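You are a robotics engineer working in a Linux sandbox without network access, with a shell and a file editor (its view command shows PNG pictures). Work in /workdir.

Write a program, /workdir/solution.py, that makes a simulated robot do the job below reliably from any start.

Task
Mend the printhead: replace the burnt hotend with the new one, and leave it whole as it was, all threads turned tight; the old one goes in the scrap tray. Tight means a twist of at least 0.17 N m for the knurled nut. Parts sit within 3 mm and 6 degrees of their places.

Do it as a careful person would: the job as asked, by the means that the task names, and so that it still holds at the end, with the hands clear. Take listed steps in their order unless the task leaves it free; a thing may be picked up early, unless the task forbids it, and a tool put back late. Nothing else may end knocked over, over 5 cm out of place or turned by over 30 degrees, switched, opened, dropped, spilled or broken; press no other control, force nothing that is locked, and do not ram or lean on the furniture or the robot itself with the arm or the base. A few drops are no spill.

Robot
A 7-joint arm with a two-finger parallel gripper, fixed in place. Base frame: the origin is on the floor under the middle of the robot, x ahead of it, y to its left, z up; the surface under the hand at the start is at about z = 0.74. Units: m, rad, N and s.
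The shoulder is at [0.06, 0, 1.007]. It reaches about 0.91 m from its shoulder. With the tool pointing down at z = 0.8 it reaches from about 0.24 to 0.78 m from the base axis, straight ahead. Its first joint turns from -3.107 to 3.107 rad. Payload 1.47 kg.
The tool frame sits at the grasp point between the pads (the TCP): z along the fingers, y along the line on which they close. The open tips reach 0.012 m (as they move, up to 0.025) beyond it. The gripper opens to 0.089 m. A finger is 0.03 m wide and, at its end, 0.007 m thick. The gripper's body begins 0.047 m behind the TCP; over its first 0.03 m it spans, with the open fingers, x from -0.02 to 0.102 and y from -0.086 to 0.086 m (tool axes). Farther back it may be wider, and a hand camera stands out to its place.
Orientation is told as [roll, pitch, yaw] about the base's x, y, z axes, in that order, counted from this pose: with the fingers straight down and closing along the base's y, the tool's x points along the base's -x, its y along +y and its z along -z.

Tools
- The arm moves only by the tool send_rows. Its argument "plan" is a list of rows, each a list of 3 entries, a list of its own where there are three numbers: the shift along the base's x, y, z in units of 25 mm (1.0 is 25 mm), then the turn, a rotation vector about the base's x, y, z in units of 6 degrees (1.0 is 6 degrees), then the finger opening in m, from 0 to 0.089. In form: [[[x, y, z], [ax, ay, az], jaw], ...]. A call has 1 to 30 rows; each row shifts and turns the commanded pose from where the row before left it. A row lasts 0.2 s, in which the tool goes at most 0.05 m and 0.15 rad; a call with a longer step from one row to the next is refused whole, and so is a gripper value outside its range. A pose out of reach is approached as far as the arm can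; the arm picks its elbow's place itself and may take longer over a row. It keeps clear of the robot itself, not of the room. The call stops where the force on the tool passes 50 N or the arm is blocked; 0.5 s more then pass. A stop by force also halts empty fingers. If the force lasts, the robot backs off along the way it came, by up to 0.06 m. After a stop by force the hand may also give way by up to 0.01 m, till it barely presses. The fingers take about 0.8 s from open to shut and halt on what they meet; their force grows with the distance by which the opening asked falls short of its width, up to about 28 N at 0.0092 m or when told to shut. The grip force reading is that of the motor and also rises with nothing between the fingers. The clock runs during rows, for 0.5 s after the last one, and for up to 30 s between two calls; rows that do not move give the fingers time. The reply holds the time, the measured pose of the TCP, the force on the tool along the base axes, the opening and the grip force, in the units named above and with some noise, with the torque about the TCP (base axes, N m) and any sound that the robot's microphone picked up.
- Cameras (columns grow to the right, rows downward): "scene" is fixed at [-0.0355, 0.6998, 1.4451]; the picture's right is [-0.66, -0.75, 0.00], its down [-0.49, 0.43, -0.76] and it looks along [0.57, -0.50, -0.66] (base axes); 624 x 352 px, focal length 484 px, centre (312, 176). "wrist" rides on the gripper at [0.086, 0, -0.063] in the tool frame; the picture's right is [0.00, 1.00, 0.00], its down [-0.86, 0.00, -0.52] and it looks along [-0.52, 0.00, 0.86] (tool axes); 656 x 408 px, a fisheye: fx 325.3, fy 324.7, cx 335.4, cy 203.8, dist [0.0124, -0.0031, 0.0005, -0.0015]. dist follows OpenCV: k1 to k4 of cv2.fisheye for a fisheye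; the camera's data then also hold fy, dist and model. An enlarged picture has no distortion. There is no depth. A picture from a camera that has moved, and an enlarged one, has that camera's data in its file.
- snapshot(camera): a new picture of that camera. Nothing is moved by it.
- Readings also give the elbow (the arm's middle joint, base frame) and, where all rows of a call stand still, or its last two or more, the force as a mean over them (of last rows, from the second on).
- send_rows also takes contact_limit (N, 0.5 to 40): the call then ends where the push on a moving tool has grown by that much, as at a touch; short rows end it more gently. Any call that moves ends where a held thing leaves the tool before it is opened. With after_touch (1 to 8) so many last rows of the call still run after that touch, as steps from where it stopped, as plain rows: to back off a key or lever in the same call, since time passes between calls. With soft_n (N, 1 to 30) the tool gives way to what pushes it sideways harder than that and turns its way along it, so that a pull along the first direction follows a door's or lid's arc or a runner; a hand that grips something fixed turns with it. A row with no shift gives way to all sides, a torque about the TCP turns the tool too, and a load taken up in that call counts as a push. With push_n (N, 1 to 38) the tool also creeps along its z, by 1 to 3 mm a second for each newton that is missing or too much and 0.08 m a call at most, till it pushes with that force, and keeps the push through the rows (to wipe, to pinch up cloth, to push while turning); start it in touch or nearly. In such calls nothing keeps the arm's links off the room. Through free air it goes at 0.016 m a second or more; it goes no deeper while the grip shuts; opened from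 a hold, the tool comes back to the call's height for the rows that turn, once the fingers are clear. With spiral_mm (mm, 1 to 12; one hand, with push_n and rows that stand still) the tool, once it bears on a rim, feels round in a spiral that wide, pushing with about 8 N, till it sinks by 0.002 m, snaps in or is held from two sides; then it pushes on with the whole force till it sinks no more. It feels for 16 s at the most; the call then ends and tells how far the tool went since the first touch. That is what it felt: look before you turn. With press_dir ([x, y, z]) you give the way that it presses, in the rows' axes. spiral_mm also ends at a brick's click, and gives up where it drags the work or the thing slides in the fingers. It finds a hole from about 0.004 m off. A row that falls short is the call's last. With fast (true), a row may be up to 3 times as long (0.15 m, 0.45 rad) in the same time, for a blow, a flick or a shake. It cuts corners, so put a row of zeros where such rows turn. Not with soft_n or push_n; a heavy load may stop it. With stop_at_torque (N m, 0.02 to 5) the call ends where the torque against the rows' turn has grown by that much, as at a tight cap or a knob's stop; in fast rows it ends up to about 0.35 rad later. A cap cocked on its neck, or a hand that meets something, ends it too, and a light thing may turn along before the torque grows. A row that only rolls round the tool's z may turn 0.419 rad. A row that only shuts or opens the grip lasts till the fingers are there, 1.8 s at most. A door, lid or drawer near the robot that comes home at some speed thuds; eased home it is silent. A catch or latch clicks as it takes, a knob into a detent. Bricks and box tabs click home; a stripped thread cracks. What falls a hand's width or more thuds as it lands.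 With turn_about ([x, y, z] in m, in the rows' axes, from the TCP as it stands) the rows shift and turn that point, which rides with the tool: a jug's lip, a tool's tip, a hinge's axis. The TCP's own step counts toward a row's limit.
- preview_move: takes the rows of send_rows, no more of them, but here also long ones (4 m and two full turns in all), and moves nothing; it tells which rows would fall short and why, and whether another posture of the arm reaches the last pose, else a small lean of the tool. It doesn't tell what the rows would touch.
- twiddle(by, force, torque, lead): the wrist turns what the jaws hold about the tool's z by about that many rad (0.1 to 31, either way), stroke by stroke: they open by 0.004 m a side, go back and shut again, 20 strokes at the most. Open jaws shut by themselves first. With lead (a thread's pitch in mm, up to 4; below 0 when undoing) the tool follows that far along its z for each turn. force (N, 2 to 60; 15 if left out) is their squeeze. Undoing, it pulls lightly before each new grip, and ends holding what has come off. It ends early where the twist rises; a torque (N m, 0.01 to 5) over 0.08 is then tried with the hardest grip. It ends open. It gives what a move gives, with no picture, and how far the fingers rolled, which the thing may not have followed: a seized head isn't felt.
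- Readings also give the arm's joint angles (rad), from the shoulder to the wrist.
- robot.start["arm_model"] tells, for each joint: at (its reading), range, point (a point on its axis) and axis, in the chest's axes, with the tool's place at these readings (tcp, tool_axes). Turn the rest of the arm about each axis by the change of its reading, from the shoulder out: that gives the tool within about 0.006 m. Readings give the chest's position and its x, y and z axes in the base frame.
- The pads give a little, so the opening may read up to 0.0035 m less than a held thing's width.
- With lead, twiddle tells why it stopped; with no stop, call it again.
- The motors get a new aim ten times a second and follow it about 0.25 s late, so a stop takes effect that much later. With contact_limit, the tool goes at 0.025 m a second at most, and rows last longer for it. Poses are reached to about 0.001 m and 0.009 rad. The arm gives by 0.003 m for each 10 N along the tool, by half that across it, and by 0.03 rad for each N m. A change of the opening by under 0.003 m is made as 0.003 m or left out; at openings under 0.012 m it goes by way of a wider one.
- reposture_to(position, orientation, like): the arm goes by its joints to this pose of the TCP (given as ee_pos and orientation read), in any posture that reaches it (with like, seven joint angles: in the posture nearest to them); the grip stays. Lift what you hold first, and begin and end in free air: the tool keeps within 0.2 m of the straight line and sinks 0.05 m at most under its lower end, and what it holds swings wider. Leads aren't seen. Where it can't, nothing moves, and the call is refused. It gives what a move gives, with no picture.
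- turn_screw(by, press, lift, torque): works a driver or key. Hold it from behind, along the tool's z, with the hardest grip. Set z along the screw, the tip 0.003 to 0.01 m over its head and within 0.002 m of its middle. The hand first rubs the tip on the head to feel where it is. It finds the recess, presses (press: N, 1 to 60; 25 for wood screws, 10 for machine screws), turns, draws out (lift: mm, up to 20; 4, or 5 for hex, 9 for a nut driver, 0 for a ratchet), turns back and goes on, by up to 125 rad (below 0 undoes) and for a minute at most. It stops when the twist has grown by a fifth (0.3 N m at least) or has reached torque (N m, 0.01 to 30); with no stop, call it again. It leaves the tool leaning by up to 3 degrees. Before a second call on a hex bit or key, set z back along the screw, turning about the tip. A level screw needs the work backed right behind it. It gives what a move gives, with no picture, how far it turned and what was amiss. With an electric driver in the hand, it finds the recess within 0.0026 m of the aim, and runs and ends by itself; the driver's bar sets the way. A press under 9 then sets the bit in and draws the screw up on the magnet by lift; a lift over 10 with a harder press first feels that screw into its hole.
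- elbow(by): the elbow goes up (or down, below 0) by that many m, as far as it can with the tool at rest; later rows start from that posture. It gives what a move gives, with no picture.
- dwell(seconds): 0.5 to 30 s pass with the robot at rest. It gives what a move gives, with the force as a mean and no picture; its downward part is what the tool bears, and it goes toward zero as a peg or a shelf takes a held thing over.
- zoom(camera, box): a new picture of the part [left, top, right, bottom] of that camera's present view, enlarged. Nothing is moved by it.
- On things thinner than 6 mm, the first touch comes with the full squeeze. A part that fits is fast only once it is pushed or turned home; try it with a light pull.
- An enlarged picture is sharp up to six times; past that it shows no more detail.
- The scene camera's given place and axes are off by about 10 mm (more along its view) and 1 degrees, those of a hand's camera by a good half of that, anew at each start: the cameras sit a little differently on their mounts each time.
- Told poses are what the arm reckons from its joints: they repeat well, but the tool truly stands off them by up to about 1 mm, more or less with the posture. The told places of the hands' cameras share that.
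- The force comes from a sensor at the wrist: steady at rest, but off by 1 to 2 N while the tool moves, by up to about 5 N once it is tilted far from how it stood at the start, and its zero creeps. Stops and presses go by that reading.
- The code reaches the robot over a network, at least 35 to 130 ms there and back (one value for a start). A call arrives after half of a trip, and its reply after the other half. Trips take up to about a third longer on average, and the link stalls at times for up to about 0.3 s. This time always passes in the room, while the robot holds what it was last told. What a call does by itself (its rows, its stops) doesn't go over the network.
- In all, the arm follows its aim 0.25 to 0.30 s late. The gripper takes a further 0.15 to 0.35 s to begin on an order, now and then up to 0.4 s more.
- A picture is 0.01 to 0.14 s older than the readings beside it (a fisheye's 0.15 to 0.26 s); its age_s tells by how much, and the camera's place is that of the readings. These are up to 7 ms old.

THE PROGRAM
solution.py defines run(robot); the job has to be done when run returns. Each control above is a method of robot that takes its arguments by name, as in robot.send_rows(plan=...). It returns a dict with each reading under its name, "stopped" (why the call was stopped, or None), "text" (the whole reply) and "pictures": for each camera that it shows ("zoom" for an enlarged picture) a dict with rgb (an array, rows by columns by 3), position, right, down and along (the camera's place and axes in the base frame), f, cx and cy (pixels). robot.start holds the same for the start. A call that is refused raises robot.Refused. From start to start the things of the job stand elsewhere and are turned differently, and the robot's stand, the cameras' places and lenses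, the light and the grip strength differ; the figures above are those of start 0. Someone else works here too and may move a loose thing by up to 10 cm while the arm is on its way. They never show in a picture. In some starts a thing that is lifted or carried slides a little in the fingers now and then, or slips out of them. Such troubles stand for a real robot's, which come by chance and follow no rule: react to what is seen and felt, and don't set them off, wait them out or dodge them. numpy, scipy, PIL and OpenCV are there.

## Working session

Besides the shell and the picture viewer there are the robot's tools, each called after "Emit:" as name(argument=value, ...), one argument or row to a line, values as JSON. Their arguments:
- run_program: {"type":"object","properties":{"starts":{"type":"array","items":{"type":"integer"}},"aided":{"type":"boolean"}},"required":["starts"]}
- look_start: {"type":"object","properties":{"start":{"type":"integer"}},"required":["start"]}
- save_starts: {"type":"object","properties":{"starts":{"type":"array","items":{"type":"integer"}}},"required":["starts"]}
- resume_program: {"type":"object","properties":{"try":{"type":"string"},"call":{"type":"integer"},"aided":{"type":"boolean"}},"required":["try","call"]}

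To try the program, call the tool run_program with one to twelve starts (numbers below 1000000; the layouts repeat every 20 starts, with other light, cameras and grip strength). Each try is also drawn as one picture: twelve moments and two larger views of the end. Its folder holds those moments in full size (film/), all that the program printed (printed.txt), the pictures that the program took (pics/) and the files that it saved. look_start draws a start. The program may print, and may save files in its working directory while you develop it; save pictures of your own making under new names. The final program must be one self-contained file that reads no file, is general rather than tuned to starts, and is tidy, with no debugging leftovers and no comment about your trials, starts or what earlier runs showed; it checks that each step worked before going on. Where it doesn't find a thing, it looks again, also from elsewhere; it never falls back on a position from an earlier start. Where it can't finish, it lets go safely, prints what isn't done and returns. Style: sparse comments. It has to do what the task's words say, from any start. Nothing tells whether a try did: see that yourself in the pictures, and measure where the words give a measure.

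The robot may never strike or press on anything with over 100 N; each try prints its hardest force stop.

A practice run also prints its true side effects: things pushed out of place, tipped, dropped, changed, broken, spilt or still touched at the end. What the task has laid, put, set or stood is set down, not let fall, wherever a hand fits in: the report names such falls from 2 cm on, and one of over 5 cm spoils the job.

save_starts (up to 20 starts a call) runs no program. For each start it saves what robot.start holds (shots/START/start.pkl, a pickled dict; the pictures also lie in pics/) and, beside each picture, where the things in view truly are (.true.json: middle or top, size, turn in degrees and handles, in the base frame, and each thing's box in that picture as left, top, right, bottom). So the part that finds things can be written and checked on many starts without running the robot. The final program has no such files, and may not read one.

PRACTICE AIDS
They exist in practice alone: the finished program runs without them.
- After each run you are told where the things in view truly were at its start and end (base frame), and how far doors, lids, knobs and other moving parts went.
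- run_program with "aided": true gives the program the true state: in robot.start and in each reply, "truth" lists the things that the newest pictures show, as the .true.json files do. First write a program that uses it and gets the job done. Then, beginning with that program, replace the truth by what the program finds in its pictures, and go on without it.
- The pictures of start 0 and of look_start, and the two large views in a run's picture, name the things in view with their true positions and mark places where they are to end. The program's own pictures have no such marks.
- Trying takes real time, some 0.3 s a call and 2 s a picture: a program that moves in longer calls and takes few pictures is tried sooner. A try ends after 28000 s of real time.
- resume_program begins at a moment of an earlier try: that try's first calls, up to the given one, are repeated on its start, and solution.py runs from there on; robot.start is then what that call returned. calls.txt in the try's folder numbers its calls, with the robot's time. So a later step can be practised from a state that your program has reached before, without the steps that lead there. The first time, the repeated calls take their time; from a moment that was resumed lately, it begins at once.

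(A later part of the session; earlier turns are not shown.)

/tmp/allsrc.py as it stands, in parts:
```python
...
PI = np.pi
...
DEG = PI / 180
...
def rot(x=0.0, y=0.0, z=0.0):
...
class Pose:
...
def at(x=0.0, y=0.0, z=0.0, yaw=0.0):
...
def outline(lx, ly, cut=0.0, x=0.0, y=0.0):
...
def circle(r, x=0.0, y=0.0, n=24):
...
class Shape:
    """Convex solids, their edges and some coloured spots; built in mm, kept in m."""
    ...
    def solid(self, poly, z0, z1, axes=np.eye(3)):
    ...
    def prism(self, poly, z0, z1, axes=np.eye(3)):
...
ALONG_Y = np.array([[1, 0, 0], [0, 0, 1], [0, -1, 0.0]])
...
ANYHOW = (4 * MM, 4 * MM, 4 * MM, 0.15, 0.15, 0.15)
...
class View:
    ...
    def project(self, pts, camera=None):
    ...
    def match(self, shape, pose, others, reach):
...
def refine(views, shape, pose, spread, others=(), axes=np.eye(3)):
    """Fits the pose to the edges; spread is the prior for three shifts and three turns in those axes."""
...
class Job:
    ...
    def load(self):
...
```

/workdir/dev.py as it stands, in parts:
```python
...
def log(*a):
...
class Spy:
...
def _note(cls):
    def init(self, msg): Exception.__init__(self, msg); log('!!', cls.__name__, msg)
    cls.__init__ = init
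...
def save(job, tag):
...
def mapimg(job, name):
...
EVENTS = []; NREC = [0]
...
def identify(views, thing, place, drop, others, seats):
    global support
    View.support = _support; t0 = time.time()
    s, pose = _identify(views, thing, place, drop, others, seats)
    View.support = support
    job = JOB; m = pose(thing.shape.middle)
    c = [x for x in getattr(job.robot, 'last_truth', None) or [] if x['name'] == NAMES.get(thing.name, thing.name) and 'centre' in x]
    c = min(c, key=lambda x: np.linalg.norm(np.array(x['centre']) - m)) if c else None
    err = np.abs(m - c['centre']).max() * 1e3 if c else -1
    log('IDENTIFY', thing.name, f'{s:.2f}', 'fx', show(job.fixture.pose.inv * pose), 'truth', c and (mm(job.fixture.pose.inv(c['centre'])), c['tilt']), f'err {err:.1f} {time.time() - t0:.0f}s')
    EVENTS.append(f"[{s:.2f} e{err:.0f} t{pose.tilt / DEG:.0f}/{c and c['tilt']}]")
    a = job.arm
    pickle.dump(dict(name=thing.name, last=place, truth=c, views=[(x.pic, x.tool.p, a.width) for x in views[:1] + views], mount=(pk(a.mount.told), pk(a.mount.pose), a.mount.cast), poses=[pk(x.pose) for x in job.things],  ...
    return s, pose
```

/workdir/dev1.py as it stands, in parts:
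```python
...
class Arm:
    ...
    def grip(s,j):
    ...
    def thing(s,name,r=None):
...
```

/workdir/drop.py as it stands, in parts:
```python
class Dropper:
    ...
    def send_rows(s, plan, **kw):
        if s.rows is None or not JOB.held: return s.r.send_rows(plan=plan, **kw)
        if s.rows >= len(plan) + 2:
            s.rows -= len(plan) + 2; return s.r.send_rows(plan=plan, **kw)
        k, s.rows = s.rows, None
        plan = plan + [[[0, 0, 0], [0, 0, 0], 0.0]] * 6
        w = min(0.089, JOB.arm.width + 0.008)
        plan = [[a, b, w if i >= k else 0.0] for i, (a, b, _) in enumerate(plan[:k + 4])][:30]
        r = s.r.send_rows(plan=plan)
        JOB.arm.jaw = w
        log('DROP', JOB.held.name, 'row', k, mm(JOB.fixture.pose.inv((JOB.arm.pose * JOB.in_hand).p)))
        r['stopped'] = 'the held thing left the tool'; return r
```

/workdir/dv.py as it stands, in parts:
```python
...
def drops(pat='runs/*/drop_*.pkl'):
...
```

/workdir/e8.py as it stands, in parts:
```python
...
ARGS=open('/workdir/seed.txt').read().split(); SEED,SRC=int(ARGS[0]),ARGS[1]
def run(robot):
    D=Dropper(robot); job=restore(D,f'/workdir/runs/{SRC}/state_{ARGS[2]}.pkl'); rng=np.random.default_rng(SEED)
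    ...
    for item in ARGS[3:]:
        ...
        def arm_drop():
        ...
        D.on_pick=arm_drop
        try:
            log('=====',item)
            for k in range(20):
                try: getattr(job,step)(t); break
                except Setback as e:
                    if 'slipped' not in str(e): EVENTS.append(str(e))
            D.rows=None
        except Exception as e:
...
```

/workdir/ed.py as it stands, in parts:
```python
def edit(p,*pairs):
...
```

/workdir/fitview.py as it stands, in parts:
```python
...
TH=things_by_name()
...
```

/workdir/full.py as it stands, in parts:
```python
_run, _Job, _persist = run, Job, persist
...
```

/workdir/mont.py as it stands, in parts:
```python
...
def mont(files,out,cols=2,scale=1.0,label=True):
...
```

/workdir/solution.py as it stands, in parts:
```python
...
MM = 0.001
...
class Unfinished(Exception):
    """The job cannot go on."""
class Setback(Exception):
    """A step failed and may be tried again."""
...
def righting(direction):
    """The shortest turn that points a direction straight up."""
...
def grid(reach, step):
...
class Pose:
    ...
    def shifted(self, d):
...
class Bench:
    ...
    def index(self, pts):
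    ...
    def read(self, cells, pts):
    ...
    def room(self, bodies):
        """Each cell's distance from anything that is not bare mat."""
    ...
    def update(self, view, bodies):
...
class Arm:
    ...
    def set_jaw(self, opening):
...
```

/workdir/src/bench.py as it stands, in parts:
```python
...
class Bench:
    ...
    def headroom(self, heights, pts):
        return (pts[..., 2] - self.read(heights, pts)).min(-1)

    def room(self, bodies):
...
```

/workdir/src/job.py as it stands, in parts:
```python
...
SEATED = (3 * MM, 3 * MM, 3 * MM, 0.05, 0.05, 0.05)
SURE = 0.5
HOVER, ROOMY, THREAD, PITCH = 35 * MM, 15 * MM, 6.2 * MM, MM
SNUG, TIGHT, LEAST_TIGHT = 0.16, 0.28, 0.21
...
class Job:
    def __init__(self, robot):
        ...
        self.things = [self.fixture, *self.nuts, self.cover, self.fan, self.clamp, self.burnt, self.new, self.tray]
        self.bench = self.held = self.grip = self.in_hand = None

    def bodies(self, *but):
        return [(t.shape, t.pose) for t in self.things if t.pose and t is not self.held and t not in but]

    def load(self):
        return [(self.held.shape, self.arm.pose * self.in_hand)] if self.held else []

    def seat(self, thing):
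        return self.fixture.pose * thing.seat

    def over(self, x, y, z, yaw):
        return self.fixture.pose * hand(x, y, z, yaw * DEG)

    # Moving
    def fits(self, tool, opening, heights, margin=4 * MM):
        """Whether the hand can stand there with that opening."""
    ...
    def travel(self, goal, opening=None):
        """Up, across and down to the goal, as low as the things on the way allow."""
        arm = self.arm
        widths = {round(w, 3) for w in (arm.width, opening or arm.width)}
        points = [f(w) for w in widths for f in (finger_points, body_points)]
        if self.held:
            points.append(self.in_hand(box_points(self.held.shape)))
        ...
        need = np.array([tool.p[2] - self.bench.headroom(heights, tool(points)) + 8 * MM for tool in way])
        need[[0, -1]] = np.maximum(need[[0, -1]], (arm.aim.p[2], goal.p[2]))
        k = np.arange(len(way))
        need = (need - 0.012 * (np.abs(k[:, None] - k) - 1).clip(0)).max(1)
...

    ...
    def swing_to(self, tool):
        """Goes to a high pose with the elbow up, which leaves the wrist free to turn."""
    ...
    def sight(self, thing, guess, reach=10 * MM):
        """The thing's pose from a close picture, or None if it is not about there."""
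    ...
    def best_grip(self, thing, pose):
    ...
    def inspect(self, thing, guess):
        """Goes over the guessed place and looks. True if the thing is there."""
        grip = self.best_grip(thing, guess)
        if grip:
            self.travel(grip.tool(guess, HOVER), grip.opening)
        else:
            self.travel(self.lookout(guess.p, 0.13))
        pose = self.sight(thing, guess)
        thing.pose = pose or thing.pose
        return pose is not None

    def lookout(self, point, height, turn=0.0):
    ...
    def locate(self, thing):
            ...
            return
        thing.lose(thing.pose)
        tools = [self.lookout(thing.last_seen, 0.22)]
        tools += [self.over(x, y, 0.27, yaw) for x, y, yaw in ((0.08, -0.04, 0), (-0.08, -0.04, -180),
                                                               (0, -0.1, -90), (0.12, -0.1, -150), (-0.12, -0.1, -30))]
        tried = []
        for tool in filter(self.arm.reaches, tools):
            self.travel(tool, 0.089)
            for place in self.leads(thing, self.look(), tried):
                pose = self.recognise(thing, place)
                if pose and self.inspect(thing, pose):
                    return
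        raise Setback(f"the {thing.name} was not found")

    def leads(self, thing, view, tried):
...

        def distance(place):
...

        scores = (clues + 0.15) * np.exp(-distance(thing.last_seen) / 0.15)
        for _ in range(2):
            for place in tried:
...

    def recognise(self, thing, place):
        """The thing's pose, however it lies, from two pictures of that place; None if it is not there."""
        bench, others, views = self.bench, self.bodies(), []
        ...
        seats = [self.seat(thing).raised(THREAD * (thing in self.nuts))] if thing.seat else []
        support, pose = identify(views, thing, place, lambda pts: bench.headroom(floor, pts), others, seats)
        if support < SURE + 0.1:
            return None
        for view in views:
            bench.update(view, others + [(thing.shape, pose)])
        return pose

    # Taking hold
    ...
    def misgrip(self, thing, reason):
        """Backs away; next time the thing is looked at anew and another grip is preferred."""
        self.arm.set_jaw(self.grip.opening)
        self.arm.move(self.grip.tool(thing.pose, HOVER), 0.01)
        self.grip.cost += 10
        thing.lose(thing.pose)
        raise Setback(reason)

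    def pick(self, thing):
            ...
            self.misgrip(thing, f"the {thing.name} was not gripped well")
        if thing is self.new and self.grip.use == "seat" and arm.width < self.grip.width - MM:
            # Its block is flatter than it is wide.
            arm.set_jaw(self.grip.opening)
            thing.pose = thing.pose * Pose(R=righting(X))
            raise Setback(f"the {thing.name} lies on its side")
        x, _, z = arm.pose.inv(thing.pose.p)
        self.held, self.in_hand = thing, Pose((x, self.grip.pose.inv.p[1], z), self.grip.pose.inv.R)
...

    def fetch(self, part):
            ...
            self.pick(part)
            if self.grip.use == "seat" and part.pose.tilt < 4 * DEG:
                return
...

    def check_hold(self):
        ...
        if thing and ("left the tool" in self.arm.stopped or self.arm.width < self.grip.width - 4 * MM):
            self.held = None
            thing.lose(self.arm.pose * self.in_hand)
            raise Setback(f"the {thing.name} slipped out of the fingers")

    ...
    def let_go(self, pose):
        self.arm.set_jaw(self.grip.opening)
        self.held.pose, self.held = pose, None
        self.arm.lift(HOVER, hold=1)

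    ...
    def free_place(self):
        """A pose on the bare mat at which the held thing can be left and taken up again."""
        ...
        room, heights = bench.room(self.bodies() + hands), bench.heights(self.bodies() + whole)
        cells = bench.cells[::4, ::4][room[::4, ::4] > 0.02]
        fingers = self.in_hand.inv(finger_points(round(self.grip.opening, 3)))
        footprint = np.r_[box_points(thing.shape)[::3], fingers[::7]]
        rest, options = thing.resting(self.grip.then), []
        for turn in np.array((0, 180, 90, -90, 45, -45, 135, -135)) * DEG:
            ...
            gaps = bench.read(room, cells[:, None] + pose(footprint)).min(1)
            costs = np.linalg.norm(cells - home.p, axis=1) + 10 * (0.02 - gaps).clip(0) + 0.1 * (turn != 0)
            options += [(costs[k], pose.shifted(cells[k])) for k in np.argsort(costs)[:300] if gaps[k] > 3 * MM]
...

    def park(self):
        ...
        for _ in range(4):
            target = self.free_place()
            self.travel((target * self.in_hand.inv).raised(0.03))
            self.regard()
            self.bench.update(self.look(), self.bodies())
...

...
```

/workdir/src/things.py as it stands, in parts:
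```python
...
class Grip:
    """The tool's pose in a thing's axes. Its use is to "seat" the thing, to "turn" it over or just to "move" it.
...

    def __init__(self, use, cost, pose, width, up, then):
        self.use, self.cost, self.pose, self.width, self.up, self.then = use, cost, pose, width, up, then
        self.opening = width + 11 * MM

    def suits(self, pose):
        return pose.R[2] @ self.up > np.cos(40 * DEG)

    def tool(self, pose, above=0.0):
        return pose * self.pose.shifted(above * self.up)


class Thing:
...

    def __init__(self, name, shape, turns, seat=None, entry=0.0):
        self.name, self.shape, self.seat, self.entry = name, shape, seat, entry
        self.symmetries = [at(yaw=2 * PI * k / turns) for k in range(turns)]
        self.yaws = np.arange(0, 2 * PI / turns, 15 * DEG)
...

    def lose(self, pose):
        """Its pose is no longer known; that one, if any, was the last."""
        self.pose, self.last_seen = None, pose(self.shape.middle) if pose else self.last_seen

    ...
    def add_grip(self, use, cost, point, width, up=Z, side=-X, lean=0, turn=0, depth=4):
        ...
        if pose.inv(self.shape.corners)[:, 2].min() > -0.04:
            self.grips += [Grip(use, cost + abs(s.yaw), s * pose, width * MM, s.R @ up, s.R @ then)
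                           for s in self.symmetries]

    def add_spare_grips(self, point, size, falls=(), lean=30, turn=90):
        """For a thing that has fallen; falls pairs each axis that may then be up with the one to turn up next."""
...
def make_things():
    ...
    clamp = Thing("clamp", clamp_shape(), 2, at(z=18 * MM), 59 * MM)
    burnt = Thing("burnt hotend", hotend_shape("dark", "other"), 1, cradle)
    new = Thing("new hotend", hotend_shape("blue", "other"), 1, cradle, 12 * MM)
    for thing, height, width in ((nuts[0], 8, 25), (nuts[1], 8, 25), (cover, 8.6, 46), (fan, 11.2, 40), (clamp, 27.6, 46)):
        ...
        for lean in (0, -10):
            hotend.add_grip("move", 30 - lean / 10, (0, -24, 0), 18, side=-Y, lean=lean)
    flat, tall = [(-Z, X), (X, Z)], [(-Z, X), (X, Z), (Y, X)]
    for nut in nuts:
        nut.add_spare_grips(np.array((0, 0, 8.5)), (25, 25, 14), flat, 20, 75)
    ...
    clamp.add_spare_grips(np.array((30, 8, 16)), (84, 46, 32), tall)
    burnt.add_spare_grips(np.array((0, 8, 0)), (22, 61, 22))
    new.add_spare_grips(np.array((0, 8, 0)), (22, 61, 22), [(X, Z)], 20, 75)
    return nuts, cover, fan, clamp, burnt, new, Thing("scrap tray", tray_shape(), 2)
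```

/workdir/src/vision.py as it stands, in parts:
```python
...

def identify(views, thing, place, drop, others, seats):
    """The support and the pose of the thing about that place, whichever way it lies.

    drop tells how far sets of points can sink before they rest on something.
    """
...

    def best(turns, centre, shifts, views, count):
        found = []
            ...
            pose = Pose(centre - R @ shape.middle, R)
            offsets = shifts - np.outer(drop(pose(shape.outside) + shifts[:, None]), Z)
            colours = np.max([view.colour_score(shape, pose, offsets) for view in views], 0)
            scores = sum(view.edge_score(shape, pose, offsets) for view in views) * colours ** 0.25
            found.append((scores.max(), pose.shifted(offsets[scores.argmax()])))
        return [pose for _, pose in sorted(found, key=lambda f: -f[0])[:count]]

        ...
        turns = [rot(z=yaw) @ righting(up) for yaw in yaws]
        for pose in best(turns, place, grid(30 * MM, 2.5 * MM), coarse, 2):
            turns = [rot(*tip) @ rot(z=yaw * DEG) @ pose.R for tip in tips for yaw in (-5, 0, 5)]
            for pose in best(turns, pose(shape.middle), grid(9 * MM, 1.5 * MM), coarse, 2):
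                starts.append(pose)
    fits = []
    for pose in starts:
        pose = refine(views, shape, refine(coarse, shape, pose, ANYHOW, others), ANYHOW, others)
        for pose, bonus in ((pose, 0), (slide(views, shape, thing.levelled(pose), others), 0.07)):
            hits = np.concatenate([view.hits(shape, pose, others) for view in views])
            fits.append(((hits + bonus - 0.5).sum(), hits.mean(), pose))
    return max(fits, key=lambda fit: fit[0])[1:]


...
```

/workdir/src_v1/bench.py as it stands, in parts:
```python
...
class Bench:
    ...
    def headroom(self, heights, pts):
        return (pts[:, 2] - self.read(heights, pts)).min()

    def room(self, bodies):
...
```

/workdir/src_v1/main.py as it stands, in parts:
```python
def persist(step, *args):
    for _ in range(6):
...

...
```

View /tmp/m.png

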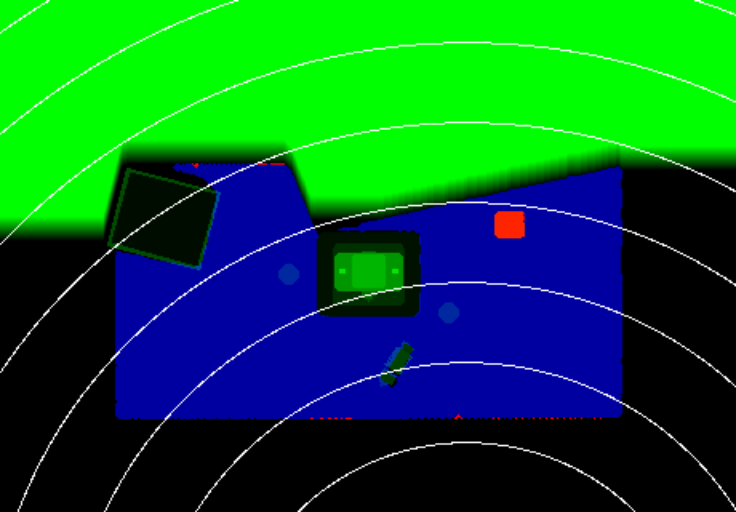

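```bash
cd /workdir
python3 - <<'E'
from ed import edit
edit('src/job.py',
('''        arm = self.arm
        widths = {''','''        arm = self.arm
        if abs(arm.now["joint angles"][2]) > (1.4 if self.held else 1.0):
            self.swing_to(self.over(0, -0.12, 0.32, -90))
        widths = {'''),
('''        need[[0, -1]] = np.maximum(need[[0, -1]], (arm.aim.p[2], goal.p[2]))
''','''        ramp = np.linspace(arm.aim.p[2], goal.p[2], len(way))
        if self.held:
            ramp[1:-1] = ramp.min()
        need = np.maximum(need, ramp)
'''),
('''        grip = self.best_grip(thing, guess)
        if grip:
            self.travel(grip.tool(guess, HOVER), grip.opening)
''','''        thing.pose, grip = guess, self.best_grip(thing, guess)
        if grip:
            self.grip = grip
            self.travel(grip.tool(guess, HOVER), grip.opening)
'''),
('''        pose = self.sight(thing, guess)
        thing.pose = pose or thing.pose
        return pose is not None
''','''        thing.lose(guess)
        thing.pose = self.sight(thing, guess)
        return thing.pose is not None
'''),
("        thing.lose(thing.pose)\n        tools = [","        tools = ["),
('''        tried = []
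''','''        tried, doubtful = [], []
'''),
('''                pose = self.recognise(thing, place)
                if pose and self.inspect(thing, pose):
                    return
        raise Setback(f"the {thing.name} was not found")
''','''                support, pose = self.recognise(thing, place)
                if support < CERTAIN:
                    doubtful.append((support, pose))
                elif self.inspect(thing, pose):
                    return
        support, pose = max([(0, None), *doubtful], key=lambda fit: fit[0])
        if support < SURE or not self.inspect(thing, pose):
            raise Setback(f"the {thing.name} was not found")
'''),
('''"""The thing's pose, however it lies, from two pictures of that place; None if it is not there."""''','''"""The support and the pose of the thing, however it lies, from two pictures of that place."""'''),
('''        if support < SURE + 0.1:
            return None
        for view in views:
            bench.update(view, others + [(thing.shape, pose)])
        return pose
''','''        for view in views:
            bench.update(view, others + [(thing.shape, pose)] * int(support > SURE))
        return support, pose
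'''),
("SURE = 0.5\n","SURE, CERTAIN = 0.5, 0.7\n"),
('''        scores = (clues + 0.15) * np.exp(-distance(thing.last_seen) / 0.15)
''','''        scores = (clues + 0.15) * np.exp(-distance(thing.last_seen) / 0.15) * (np.abs(distance(0) - 0.56) < 0.28)
'''),
('''"""Backs away; next time the thing is looked at anew and another grip is preferred."""''','''"""Backs away, so that the thing is looked at anew."""'''),
("        self.grip.cost += 10\n        thing.lose","        thing.lose"),
('''        self.bench = self.held = self.grip = self.in_hand = None
''','''        self.bench = self.held = self.grip = self.in_hand = None
        self.tried_places = []

    def persist(self, step, *args):
        """Begins a step again after a setback, with less liking for the grip that was used."""
        for _ in range(8):
            try:
                return step(*args)
            except Setback as setback:
                reason = setback
                if self.grip:
                    self.grip.cost += 10
        raise Unfinished(reason)
'''),
('''        cells = bench.cells[::4, ::4][room[::4, ::4] > 0.02]
''','''        cells = bench.cells[::4, ::4][room[::4, ::4] > 0.02]
        far = np.linalg.norm(cells - home.p, axis=1) + sum(
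            np.linalg.norm((cells - place)[:, :2], axis=1) < 0.04 for place in self.tried_places)
'''),
("costs = np.linalg.norm(cells - home.p, axis=1) + 10","costs = far + 10"),
('''            target = self.free_place()
''','''            target = self.free_place()
            self.tried_places.append(target.p)
'''),
('''        self.held.pose, self.held = pose, None
''','''        self.held.pose, self.held, self.tried_places = pose, None, []
'''),
('''            self.held = None
            thing.lose(''','''            self.held, self.tried_places = None, []
            thing.lose('''),
)
edit('src/things.py',('''"""Its pose is no longer known; that one, if any, was the last."""
        self.pose, self.last_seen = None, pose(self.shape.middle) if pose else self.last_seen''','''"""Its pose is no longer known; that one was the last."""
        self.pose, self.last_seen = None, pose(self.shape.middle)'''))
s=open('src/main.py').read(); s=s[s.index('def run('):].replace('persist(','job.persist('); open('src/main.py','w').write(s)
edit('e8.py',('''            for k in range(20):
                try: getattr(job,step)(t); break
                except Setback as e:
                    if 'slipped' not in str(e): EVENTS.append(str(e))
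''','''            job.persist(getattr(job,step),t)
'''))
edit('dev.py',("Exception.__init__(self, msg); log('!!', cls.__name__, msg)","Exception.__init__(self, msg); log('!!', cls.__name__, msg); 'slipped' in str(msg) or EVENTS.append(str(msg)[:45])"))
open('full.py','w').write('''_run, _Job, _persist = run, Job, Job.persist
def Job(robot):
    global JOB
    JOB = _Job(robot); return JOB
COUNT = [0]
def persist(job, step, *args):
    log('=====', step.__name__, *[a.name for a in args])
    r = _persist(job, step, *args)
    COUNT[0] += 1; save(JOB, str(COUNT[0]))
    if COUNT[0] in (1, 6): mapimg(JOB, f'map{COUNT[0]}.png')
    return r
_Job.persist = persist
def run(robot):
    try: _run(Spy(robot))
    except Exception:
        log(traceback.format_exc()); print(traceback.format_exc()[-600:])
''')
E
python3 build.py dev.py drop.py e8.py && python3 -c "import runpy; runpy.run_path('solution.py')"
```

```text
(no output)
```

Emit:
resume_program(
  try="020_start17",
  call=243,
  aided=true,
)

```text
start 17: the program ran to its end; ended at 1352 s after 596 calls; force stops 0; side effects: none; picture: runs/029_start17/film.png
truly, at the start (base frame, m): new hotend middle [0.397, 0.086, 0.751], turned -123.0 degrees; purple clamp middle [0.515, 0.12, 0.774], turned -90.0 degrees; black fan middle [0.515, 0.12, 0.793], turned -90.0 degrees; grey fan cover middle [0.515, 0.12, 0.798], turned -90.0 degrees; knurled nut middle [0.515, 0.153, 0.813], turned -90.0 degrees; knurled nut middle [0.515, 0.087, 0.813], turned -90.0 degrees; burnt hotend middle [0.508, 0.12, 0.769], turned -90.0 degrees; scrap tray top [0.582, 0.378, 0.744], turned -103.0 degrees; scrap tray middle [0.582, 0.378, 0.753], turned -103.0 degrees
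truly, at the end (base frame, m): new hotend middle [0.508, 0.12, 0.769], turned -91.0 degrees; purple clamp middle [0.516, 0.12, 0.774], turned 90.0 degrees; black fan middle [0.516, 0.12, 0.793], turned -1.0 degrees; grey fan cover middle [0.421, 0.259, 0.748], turned -159.0 degrees; knurled nut middle [0.463, 0.012, 0.747], turned -110.0 degrees; knurled nut middle [0.511, 0.221, 0.747], turned -112.0 degrees; burnt hotend middle [0.577, 0.378, 0.755], turned -148.0 degrees; leaflet middle [0.701, 0.0, 0.873], turned -78.0 degrees; scrap tray middle [0.582, 0.38, 0.753], turned -103.0 degrees
take_off:cover:2 [0.99 e1 t0/0] [0.97 e0 t0/0]
take_off:fan:2 [0.95 e0 t1/0] [0.93 e0 t0/0]
take_off:clamp:2 [0.95 e1 t0/0] [0.96 e1 t0/0]
discard:burnt:2 [0.92 e1 t3/168] [0.86 e1 t13/18] m
mount:new:3 [0.92 e1 t8/81] [0.89 e1 t19/70] m [0.93 e1 t5/96]
mount:clamp:2 [0.84 e0 t0/0] [0.93 e1 t5/6]
mount:fan:2 [0.96 e0 t0/0] the fan does not sit right
mount:cover:2 [0.56 e118 t72/0] [0.85 e140 t0/0] the fingers have no room at the fan cover the fingers have no room at the fan cover the fingers have no room at the fan cover the fingers have no room at the fan cover the fingers have no room at the fan cover the fingers have no room at the fan cover the fingers have no room at the fan cover the fingers have no room at the fan cover Unfinished(Setback('the fingers have no room at the fan cover'))
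```

```bash
cd /workdir && L=runs/029_start17/log.txt; grep -E "IDENTIFY (new|fan cover)" $L | tail -5 | cut -c1-170; awk '/===== mount:new/{n=1} /===== mount:clamp/{n=0} n' $L | grep -oE " 0\.0[12][0-9]+ 2[0-9]\.[0-9]" | awk '{print $1}' | uniq | tr '\n' ' '; echo; grep -B9 "does not sit" $L | cut -c1-215; python3 - <<'E'
import json,glob
print([[ (t['tilt'],t['size']) for t in json.load(open(f))['things'] if t['name']=='new hotend' and 'centre' in t] for f in sorted(glob.glob('/workdir/shots/1?/pics/*scene.true.json'))][:3])
E
```

```text
IDENTIFY new hotend 0.92 fx [-5.7, -34.3, 28.2] yaw -1.0 tilt 7.6 truth ([-6.2, -34.1, 29.0], 81) err 0.8 9s
IDENTIFY new hotend 0.89 fx [65.0, -83.8, 10.2] yaw 51.2 tilt 19.3 truth ([65.1, -83.7, 11.0], 70) err 0.8 8s
IDENTIFY new hotend 0.93 fx [0.1, -7.0, 28.5] yaw 0.3 tilt 4.9 truth ([0.6, -7.1, 29.0], 96) err 0.5 9s
IDENTIFY fan cover 0.56 fx [-20.9, -33.3, 40.3] yaw -1.4 tilt 72.4 truth ([-138.9, -94.9, 8.0], 0) err 118.3 15s
IDENTIFY fan cover 0.85 fx [0.1, 1.2, 0.0] yaw 0.1 tilt 0.0 truth ([-138.9, -94.9, 8.0], 0) err 139.6 17s
0.0179 0.0185 
  769  {'n': 2, 'd': [0.4, -0.2, -4.1]} t1232.4 [0.516,0.1208,0.8254] [0.061,0.058,1.561] [-0.2,-0.2,0.9] 0.0479 0.0 -0.02 j3,7 -0.202 1.84 
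  770  {'contact_limit': 2.5, 'n': 10, 'd': [0.0, 0.0, -9.0]} t1235.0 [0.5154,0.1203,0.8162] [0.063,0.058,1.56] [0.2,0.0,0.6] 0.0479 0.1 -0.02 j3,7 -0.201 1.838 
  771  {'n': 5, 'd': [3.1, 3.1, 0.0]} t1236.6 [0.5182,0.1233,0.8166] [0.061,0.058,1.56] [0.0,0.0,1.0] 0.0479 0.0 -0.03 j3,7 -0.197 1.841 
  772  {'contact_limit': 12, 'n': 8, 'd': [-2.6, -3.7, 2.1]} t1238.8 [0.5163,0.1198,0.8193] [0.002,-0.002,1.562] [0.1,-0.1,0.6] 0.0479 0.0 -0.01 j3,7 -0.19 1.782 
  773  {'n': 3, 'd': [-1.4, -1.4, 0.0]} t1240.0 [0.5146,0.1182,0.8192] [0.002,-0.002,1.562] [0.1,-0.2,1.0] 0.0479 0.2 -0.02 j3,7 -0.192 1.782 
  774  {'contact_limit': 4, 'n': 5, 'd': [0.0, 0.0, -4.8]} t1241.7 [0.5145,0.1177,0.8135] [0.003,-0.002,1.562] [0.0,-0.2,1.0] 0.0479 0.0 -0.01 j3,7 -0.19 1.778 
  775  {'n': 1, 'd': [0.0, 0.0, 0.0]} t1243.0 [0.5145,0.1177,0.8135] [0.003,-0.002,1.562] [-0.2,-0.1,0.8] 0.0507 0.0 -0.01 j3,7 -0.19 1.778 
  776  {'n': 5, 'd': [0.0, 0.0, 35.0]} t1244.6 [0.5145,0.1179,0.8489] [0.002,-0.002,1.562] [0.1,-0.2,0.8] 0.0507 0.0 -0.02 j3,7 -0.197 1.796 
    fit#777 fan support 0.78 colour 0.30 [515.1, 117.0, 787.4] yaw -1.5 tilt 3.8 fx [2.6, 0.0, 47.4] yaw 88.8 tilt 3.8
!! Setback the fan does not sit right
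[[(0, [0.022, 0.061, 0.022])], [(0, [0.022, 0.061, 0.022])], [(0, [0.022, 0.061, 0.022])]]
```

```bash
cd /workdir && L=runs/029_start17/log.txt; awk '/===== mount:new/{n=1} /===== mount:clamp/{n=0} n' $L | python3 -c "
import sys,re
last=None
for l in sys.stdin:
    m=re.search(r'\] (0\.0\d+) (\d+\.\d) ',l)
    if m:
        w=(round(float(m[1])*1e3),float(m[2])>10)
        if w!=last: print(l.split()[0],m[1],m[2],end=' | '); last=w
    elif not l.startswith(('    fit','  ')): print('\n',l[:60].strip(),end=': ')
"; python3 - <<'E'
from dv import *
ims=[]
for d in drops('runs/029*/drop_*.pkl'):
    if 'hotend' in d['name']:
        c=np.array(d['truth']['centre']); v=d['V'][1]; x,y=v.project(c).astype(int); im=v.rgb[max(0,y-110):y+110,max(0,x-110):x+110,::-1].copy(); cv2.putText(im,str(d['truth']['tilt']),(4,16),0,.6,(0,255,255),2); ims.append(im)
mont(ims,'/tmp/m.png',5,1.4)
E
```

```text
 ===== mount:new:3: 518 0.0283 0.0 | 528 0.0179 27.5 | 
 DROP new hotend row 5 [32.7, -118.3, 18.9]: 531 0.026 0.0 | 
 !! Setback the new hotend slipped out of the fingers: 533 0.0888 0.1 | 
 IDENTIFY new hotend 0.92 fx [-5.7, -34.3, 28.2] yaw -1.0 til: 540 0.0288 0.0 | 546 0.0179 28.0 | 
 DROP new hotend row 7 [-5.3, -34.7, 38.0]: 549 0.026 0.1 | 
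 !! Setback the new hotend slipped out of the fingers: 551 0.0888 0.1 | 
 IDENTIFY new hotend 0.89 fx [65.0, -83.8, 10.2] yaw 51.2 til: 558 0.072 0.0 | 566 0.0608 28.0 | 574 0.072 0.0 | 576 0.0283 0.0 | 586 0.0185 28.4 | 
 DROP new hotend row 5 [-0.5, -7.6, 95.3]: 590 0.026 0.1 | 
 !! Setback the new hotend slipped out of the fingers: 592 0.0888 0.0 | 
 IDENTIFY new hotend 0.93 fx [0.1, -7.0, 28.5] yaw 0.3 tilt 4: 599 0.0288 0.1 | 610 0.0185 27.9 | 618 0.0291 0.0 | 630 0.0185 27.8 | 642 0.0291 0.2 | 
```

View /tmp/m.png

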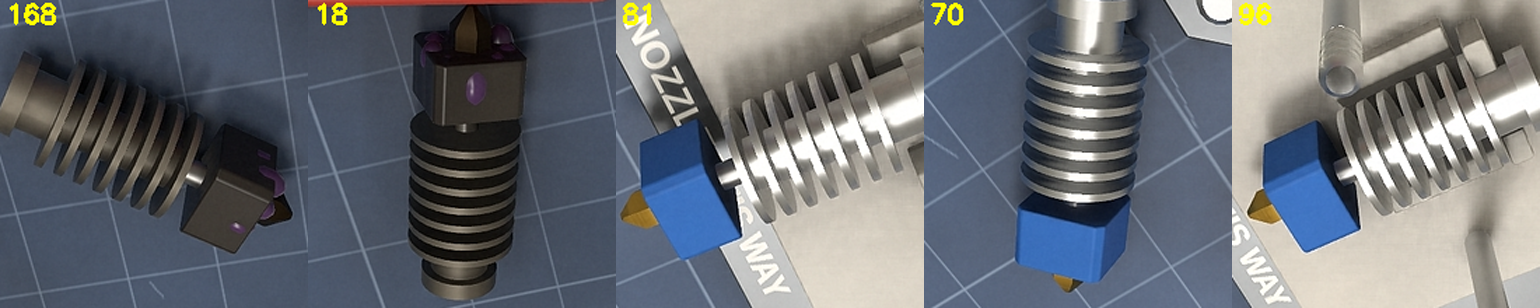

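```bash
cd /workdir && cat > t20.py <<'E'
from dv import *
def shape(w,h):
    s=Shape()
    s.prism(outline(w,h),-22.1,-10.1,ALONG_Y); s.solid(circle(5.5,n=12),-5.2,20.8,ALONG_Y); s.solid(circle(11,n=12),-5.2,20.8,ALONG_Y); s.solid(circle(3.9,n=8),-28,-22,ALONG_Y); return s
full=TH['new hotend'].shape
for d in drops('runs/029*/drop_*.pkl'):
    if d['name']=='new hotend':
        V=d['V'][1:]; c=np.array(d['truth']['centre'])
        best=max(((sum(v.support(full,p) for v in V),p) for y in (0,PI) for r in (-20,0,20) for p in [refine(V,full,at(*c,d['truth']['yaw']*DEG+y)*Pose(R=rot(y=r*DEG)),ANYHOW)]),key=lambda f:f[0])[1]
        T={(w,h):np.mean([np.minimum(np.abs(m[2]),1.5).mean() for v in V for m in [v.match(shape(w,h),best,(),3.)]]) for w in np.arange(15,19.1,.5) for h in np.arange(15,19.1,.5)}
        print(d['truth']['tilt'],[(float(k[0]),float(k[1]),round(float(T[k]),2)) for k in sorted(T,key=T.get)[:3]])
E
python3 t20.py
```

```text
81 [(17.5, 16.5, 0.61), (17.5, 16.0, 0.61), (17.5, 15.5, 0.7)]
70 [(17.5, 17.5, 0.75), (17.5, 17.0, 0.76), (17.5, 18.0, 0.77)]
96 [(17.5, 16.5, 0.52), (17.5, 16.0, 0.53), (17.5, 17.0, 0.58)]
```

```bash
cd /workdir
python3 - <<'E'
from ed import edit
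edit('src/job.py',('''        if thing is self.new and self.grip.use == "seat" and arm.width < self.grip.width - MM:
            # Its block is flatter than it is wide.
            arm.set_jaw(self.grip.opening)
            thing.pose = thing.pose * Pose(R=righting(X))
            raise Setback(f"the {thing.name} lies on its side")
''',''),("part.pose.tilt < 4 * DEG:","self.grip.squared(part.pose).tilt < 4 * DEG:"),
("lambda pts: bench.headroom(floor, pts), others","lambda pts: pts[..., 2] - bench.read(floor, pts), others"))
edit('src/bench.py',("        return (pts[..., 2] - self.read(heights, pts)).min(-1)\n","        return (pts[:, 2] - self.read(heights, pts)).min()\n"))
edit('src/vision.py',("def identify(views, thing, place, drop, others, seats):","def identify(views, thing, place, clearance, others, seats):"),
("drop tells how far sets of points can sink before they rest on something.","clearance tells how far points are above what lies under them."),
("np.outer(drop(pose(shape.outside) + shifts[:, None]), Z)","np.outer(clearance(pose(shape.outside) + shifts[:, None]).min(1), Z)"),
("    fits = []\n    for pose in starts:","    fits = [(0, 0, None)]\n    for pose in starts:"),
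('''            hits = np.concatenate([view.hits(shape, pose, others) for view in views])
            fits.append(((hits + bonus - 0.5).sum(), hits.mean(), pose))
''','''            if np.mean(clearance(pose(shape.outside)) < -5 * MM) < 0.12:
                hits = np.concatenate([view.hits(shape, pose, others) for view in views])
                fits.append(((hits + bonus - 0.5).sum(), hits.mean(), pose))
'''),
('''            for pose in best(turns, pose(shape.middle), grid(9 * MM, 1.5 * MM), coarse, 2):
                starts.append(pose)
''','''            starts += best(turns, pose(shape.middle), grid(9 * MM, 1.5 * MM))
'''),
("def best(turns, centre, shifts, views, count):","def best(turns, centre, shifts):"),
("best(turns, place, grid(30 * MM, 2.5 * MM), coarse, 2)","best(turns, place, grid(30 * MM, 2.5 * MM))"),
("offsets) for view in views], 0)","offsets) for view in coarse], 0)"),("offsets) for view in views) * colours","offsets) for view in coarse) * colours"),
("key=lambda f: -f[0])[:count]]","key=lambda f: -f[0])[:2]]"))
edit('src/things.py',('''    def __init__(self, use, cost, pose, width, up, then):
        self.use, self.cost, self.pose, self.width, self.up, self.then = use, cost, pose, width, up, then
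        self.opening = width + 11 * MM

    def suits(self, pose):
        return pose.R[2] @ self.up > np.cos(40 * DEG)

    def tool(self, pose, above=0.0):
        return pose * self.pose.shifted(above * self.up)
''','''    def __init__(self, use, cost, pose, width, up, then, rolls):
        self.use, self.cost, self.pose, self.width, self.up, self.then = use, cost, pose, width, up, then
        self.opening, self.rolls = width + 11 * MM, rolls

    def squared(self, pose):
        """A thing that rolls about its y is gripped from above however it has rolled."""
        return pose * Pose(R=rot(y=np.arctan2(pose.R[2, 0], pose.R[2, 2]))) if self.rolls else pose

    def suits(self, pose):
        return self.squared(pose).R[2] @ self.up > np.cos(40 * DEG)

    def tool(self, pose, above=0.0):
        return self.squared(pose) * self.pose.shifted(above * self.up)
'''),('''seat=None, entry=0.0):
        self.name, self.shape, self.seat, self.entry = name, shape, seat, entry
''','''seat=None, entry=0.0, rolls=False):
        self.name, self.shape, self.seat, self.entry, self.rolls = name, shape, seat, entry, rolls
'''),("s.R @ up, s.R @ then)","s.R @ up, s.R @ then, self.rolls)"),
('"other"), 1, cradle)','"other"), 1, cradle, rolls=True)'),("cradle, 12 * MM)","cradle, 12 * MM, rolls=True)"),
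('''    burnt.add_spare_grips(np.array((0, 8, 0)), (22, 61, 22))
    new.add_spare_grips(np.array((0, 8, 0)), (22, 61, 22), [(X, Z)], 20, 75)
''',''),
('''18, side=-Y, lean=lean)
''','''18, side=-Y, lean=lean)
        hotend.add_spare_grips(np.array((0, 8, 0)), (22, 61, 22))
'''))
edit('dev.py',("    job = JOB; m = pose(thing.shape.middle)\n","    job = JOB; found = pose; pose = pose or Pose(place); m = pose(thing.shape.middle)\n"),("    return s, pose\n","    return s, found\n"))
E
echo "2 020_start17 3 take_off:cover:3 take_off:fan:3 take_off:clamp:3 discard:burnt:3 mount:new:3 mount:clamp:3 mount:fan:3 mount:cover:3 screw_on:nut:4 screw_on:nut1:4" > seed.txt
python3 - <<'E'
from ed import edit
edit('drop.py',("if s.rows is None or not JOB.held:","if s.rows is None or not JOB.held or kw or len(plan) < 4:"))
E
python3 build.py dev.py drop.py e8.py && python3 -c "import runpy; runpy.run_path('solution.py')"
```

```text
(no output)
```

Emit:
resume_program(
  try="020_start17",
  call=243,
  aided=true,
)

```text
start 17: the program ran to its end; ended at 1102 s after 364 calls; force stops 0; side effects: ph burnt was dropped, not set down; picture: runs/030_start17/film.png
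truly, at the start (base frame, m): new hotend middle [0.397, 0.086, 0.751], turned -123.0 degrees; purple clamp middle [0.515, 0.12, 0.774], turned -90.0 degrees; black fan middle [0.515, 0.12, 0.793], turned -90.0 degrees; grey fan cover middle [0.515, 0.12, 0.798], turned -90.0 degrees; knurled nut middle [0.515, 0.153, 0.813], turned -90.0 degrees; knurled nut middle [0.515, 0.087, 0.813], turned -90.0 degrees; burnt hotend middle [0.508, 0.12, 0.769], turned -90.0 degrees; scrap tray top [0.582, 0.378, 0.744], turned -103.0 degrees; scrap tray middle [0.582, 0.378, 0.753], turned -103.0 degrees
truly, at the end (base frame, m): new hotend middle [0.397, 0.086, 0.751], turned -123.0 degrees; purple clamp middle [0.391, 0.173, 0.782], turned 90.0 degrees; black fan middle [0.478, -0.051, 0.747], turned 90.0 degrees; grey fan cover middle [0.411, 0.274, 0.748], turned -93.0 degrees; knurled nut middle [0.463, 0.02, 0.747], turned -110.0 degrees; knurled nut middle [0.512, 0.23, 0.747], turned -99.0 degrees; burnt hotend middle [0.429, 0.218, 0.751], turned 91.0 degrees; scrap tray top [0.582, 0.378, 0.744], turned -103.0 degrees
take_off:cover:3
take_off:fan:3 [0.91 e1 t11/12] m
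take_off:clamp:3 [0.95 e1 t0/0] [0.68 e1 t153/27] [0.71 e1 t153/27] t
discard:burnt:3 [0.59 e15 t21/105] [0.00 e68 t0/105] [0.00 e269 t0/105] [0.00 e146 t0/105] [0.00 e123 t0/105] [0.00 e159 t0/105] [0.00 e87 t0/105] [0.00 e142 t0/105] [0.00 e193 t0/105] [0.00 e165 t0/105] [0.51 e15 t6/105] [0.00 e145 t0/105] the burnt hotend was not found [0.51 e11 t9/105] [0.59 e14 t23/105] [0.00 e146 t0/105] the arm was stopped on its way: out of reach [0.53 e15 t12/105] [0.54 e3 t0/105] [0.00 e148 t0/105] the arm was stopped on its way: out of reach [0.00 e19 t0/105] [0.55 e4 t0/105] [0.00 e146 t0/105] the arm was stopped on its way: out of reach [0.56 e16 t6/105] [0.52 e16 t20/105] [0.00 e146 t0/105] the arm was stopped on its way: out of reach [0.54 e15 t12/105] [0.64 e4 t0/105] [0.00 e148 t0/105] the arm was stopped on its way: out of reach [0.52 e14 t7/105] [0.54 e16 t23/105] [0.00 e146 t0/105] the arm was stopped on its way: out of reach the arm was stopped on its way: out of reach Unfinished(Setback('the arm was stopped on its way: out of reach'))
```

```bash
cd /workdir && L=runs/030_start17/log.txt; awk '/===== take_off:clamp/{n=1} n' $L | grep -v "^  [0-9]" | cut -c1-165 | head -24; grep -m2 "out of reach," $L | cut -c1-330; python3 - <<'E'
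from dv import *
ims=[]
for d in list(drops('runs/030*/drop_*.pkl'))[2:5]:
    for v in d['V'][1:]: ims.append(v.rgb[...,::-1].copy())
mont(ims,'/tmp/m.png',3,.7)
E
```

```text
===== take_off:clamp:3
    fit#314 clamp support 0.82 colour 1.00 [515.2, 118.8, 758.0] yaw -90.3 tilt 0.0 fx [0.8, 0.1, 18.0] yaw 0.0 tilt 0.0
    fit#317 clamp support 0.79 colour 1.00 [515.2, 118.6, 758.0] yaw -90.3 tilt 0.0 fx [1.0, 0.1, 18.0] yaw 0.0 tilt 0.0
DROP clamp row 5 [1.1, -0.4, 24.0]
!! Setback the clamp slipped out of the fingers
IDENTIFY clamp 0.95 fx [0.3, 0.1, 17.2] yaw 0.4 tilt 0.4 truth ([0.6, -0.1, 34.0], 0) err 0.8 15s
    fit#337 clamp support 0.91 colour 1.00 [515.2, 119.4, 757.2] yaw -89.9 tilt 0.4 fx [0.2, 0.1, 17.2] yaw 0.4 tilt 0.4
    fit#340 clamp support 0.91 colour 1.00 [515.2, 119.6, 757.2] yaw -89.9 tilt 0.4 fx [0.0, 0.1, 17.2] yaw 0.4 tilt 0.4
DROP clamp row 0 [-0.1, -0.8, 85.6]
!! Setback the clamp slipped out of the fingers
IDENTIFY clamp 0.68 fx [-46.6, 0.6, 52.1] yaw 179.9 tilt 153.0 truth ([-39.4, 0.7, 39.0], 27) err 1.2 16s
IDENTIFY clamp 0.71 fx [-46.7, 0.6, 52.2] yaw -180.0 tilt 152.8 truth ([-39.4, 0.7, 39.0], 27) err 1.1 14s
    fit#365 clamp support 0.82 colour 1.00 [516.4, 167.0, 792.2] yaw 89.7 tilt 152.8 fx [-47.4, 1.0, 52.2] yaw 180.0 tilt 152.8
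    fit#368 clamp support 0.57 colour 1.00 [516.3, 167.2, 792.2] yaw 89.7 tilt 152.8 fx [-47.6, 0.9, 52.2] yaw -180.0 tilt 152.8
    fit#375 clamp (held) support 0.85 colour 1.00 [508.4, -120.4, 808.3] yaw -90.3 tilt 83.5 fx [240.0, -5.4, 68.3] yaw 0.0 tilt 83.5
    fit#378 clamp (held) support 0.81 colour 1.00 [390.8, 165.3, 813.5] yaw -90.4 tilt 89.7 fx [-45.1, -124.6, 73.5] yaw -0.1 tilt 89.7
===== discard:burnt:3
    fit#387 burnt hotend support 0.91 colour 0.28 [507.2, 118.4, 769.0] yaw -86.9 tilt 0.0 fx [1.2, -7.9, 29.0] yaw 3.4 tilt 0.0
    fit#389 burnt hotend support 0.88 colour 0.28 [507.1, 118.4, 769.0] yaw -86.9 tilt 0.0 fx [1.2, -8.0, 29.0] yaw 3.4 tilt 0.0
    fit#392 burnt hotend support 0.85 colour 0.26 [507.0, 118.7, 769.0] yaw -87.5 tilt 0.0 fx [1.0, -8.1, 29.0] yaw 2.8 tilt 0.0
DROP burnt hotend row 3 [0.8, -8.3, 97.5]
!! Setback the burnt hotend slipped out of the fingers
IDENTIFY burnt hotend 0.59 fx [-101.7, -94.0, 25.6] yaw 1.0 tilt 20.7 truth ([-97.9, -86.6, 11.0], 105) err 14.5 5s
IDENTIFY burnt hotend 0.00 fx [-30.0, -124.0, 8.0] yaw 90.3 tilt 0.0 truth ([-97.9, -86.6, 11.0], 105) err 67.6 5s
  502  {'n': 21, 'd': [-282.4, -92.7, 0.0]} t866.7 [0.1993,0.0662,0.8794] [0.003,-0.002,-1.002] [0.3,-0.3,0.6] 0.0888 0.0 -0.01 j3,7 0.3 -1.957 ["out of reach, approached as far as the arm can: row 7 (row 7: the arm would meet the robot's body; short by 0."]
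  523  {'n': 21, 'd': [-280.4, -92.8, 0.0]} t913.8 [0.2,0.0661,0.8793] [0.003,0.007,-1.0] [-0.1,0.0,0.8] 0.0888 0.1 -0.01 j3,7 0.267 -1.946 ["out of reach, approached as far as the arm can: row 7 (row 7: the arm would meet the robot's body; short by 0."]
```

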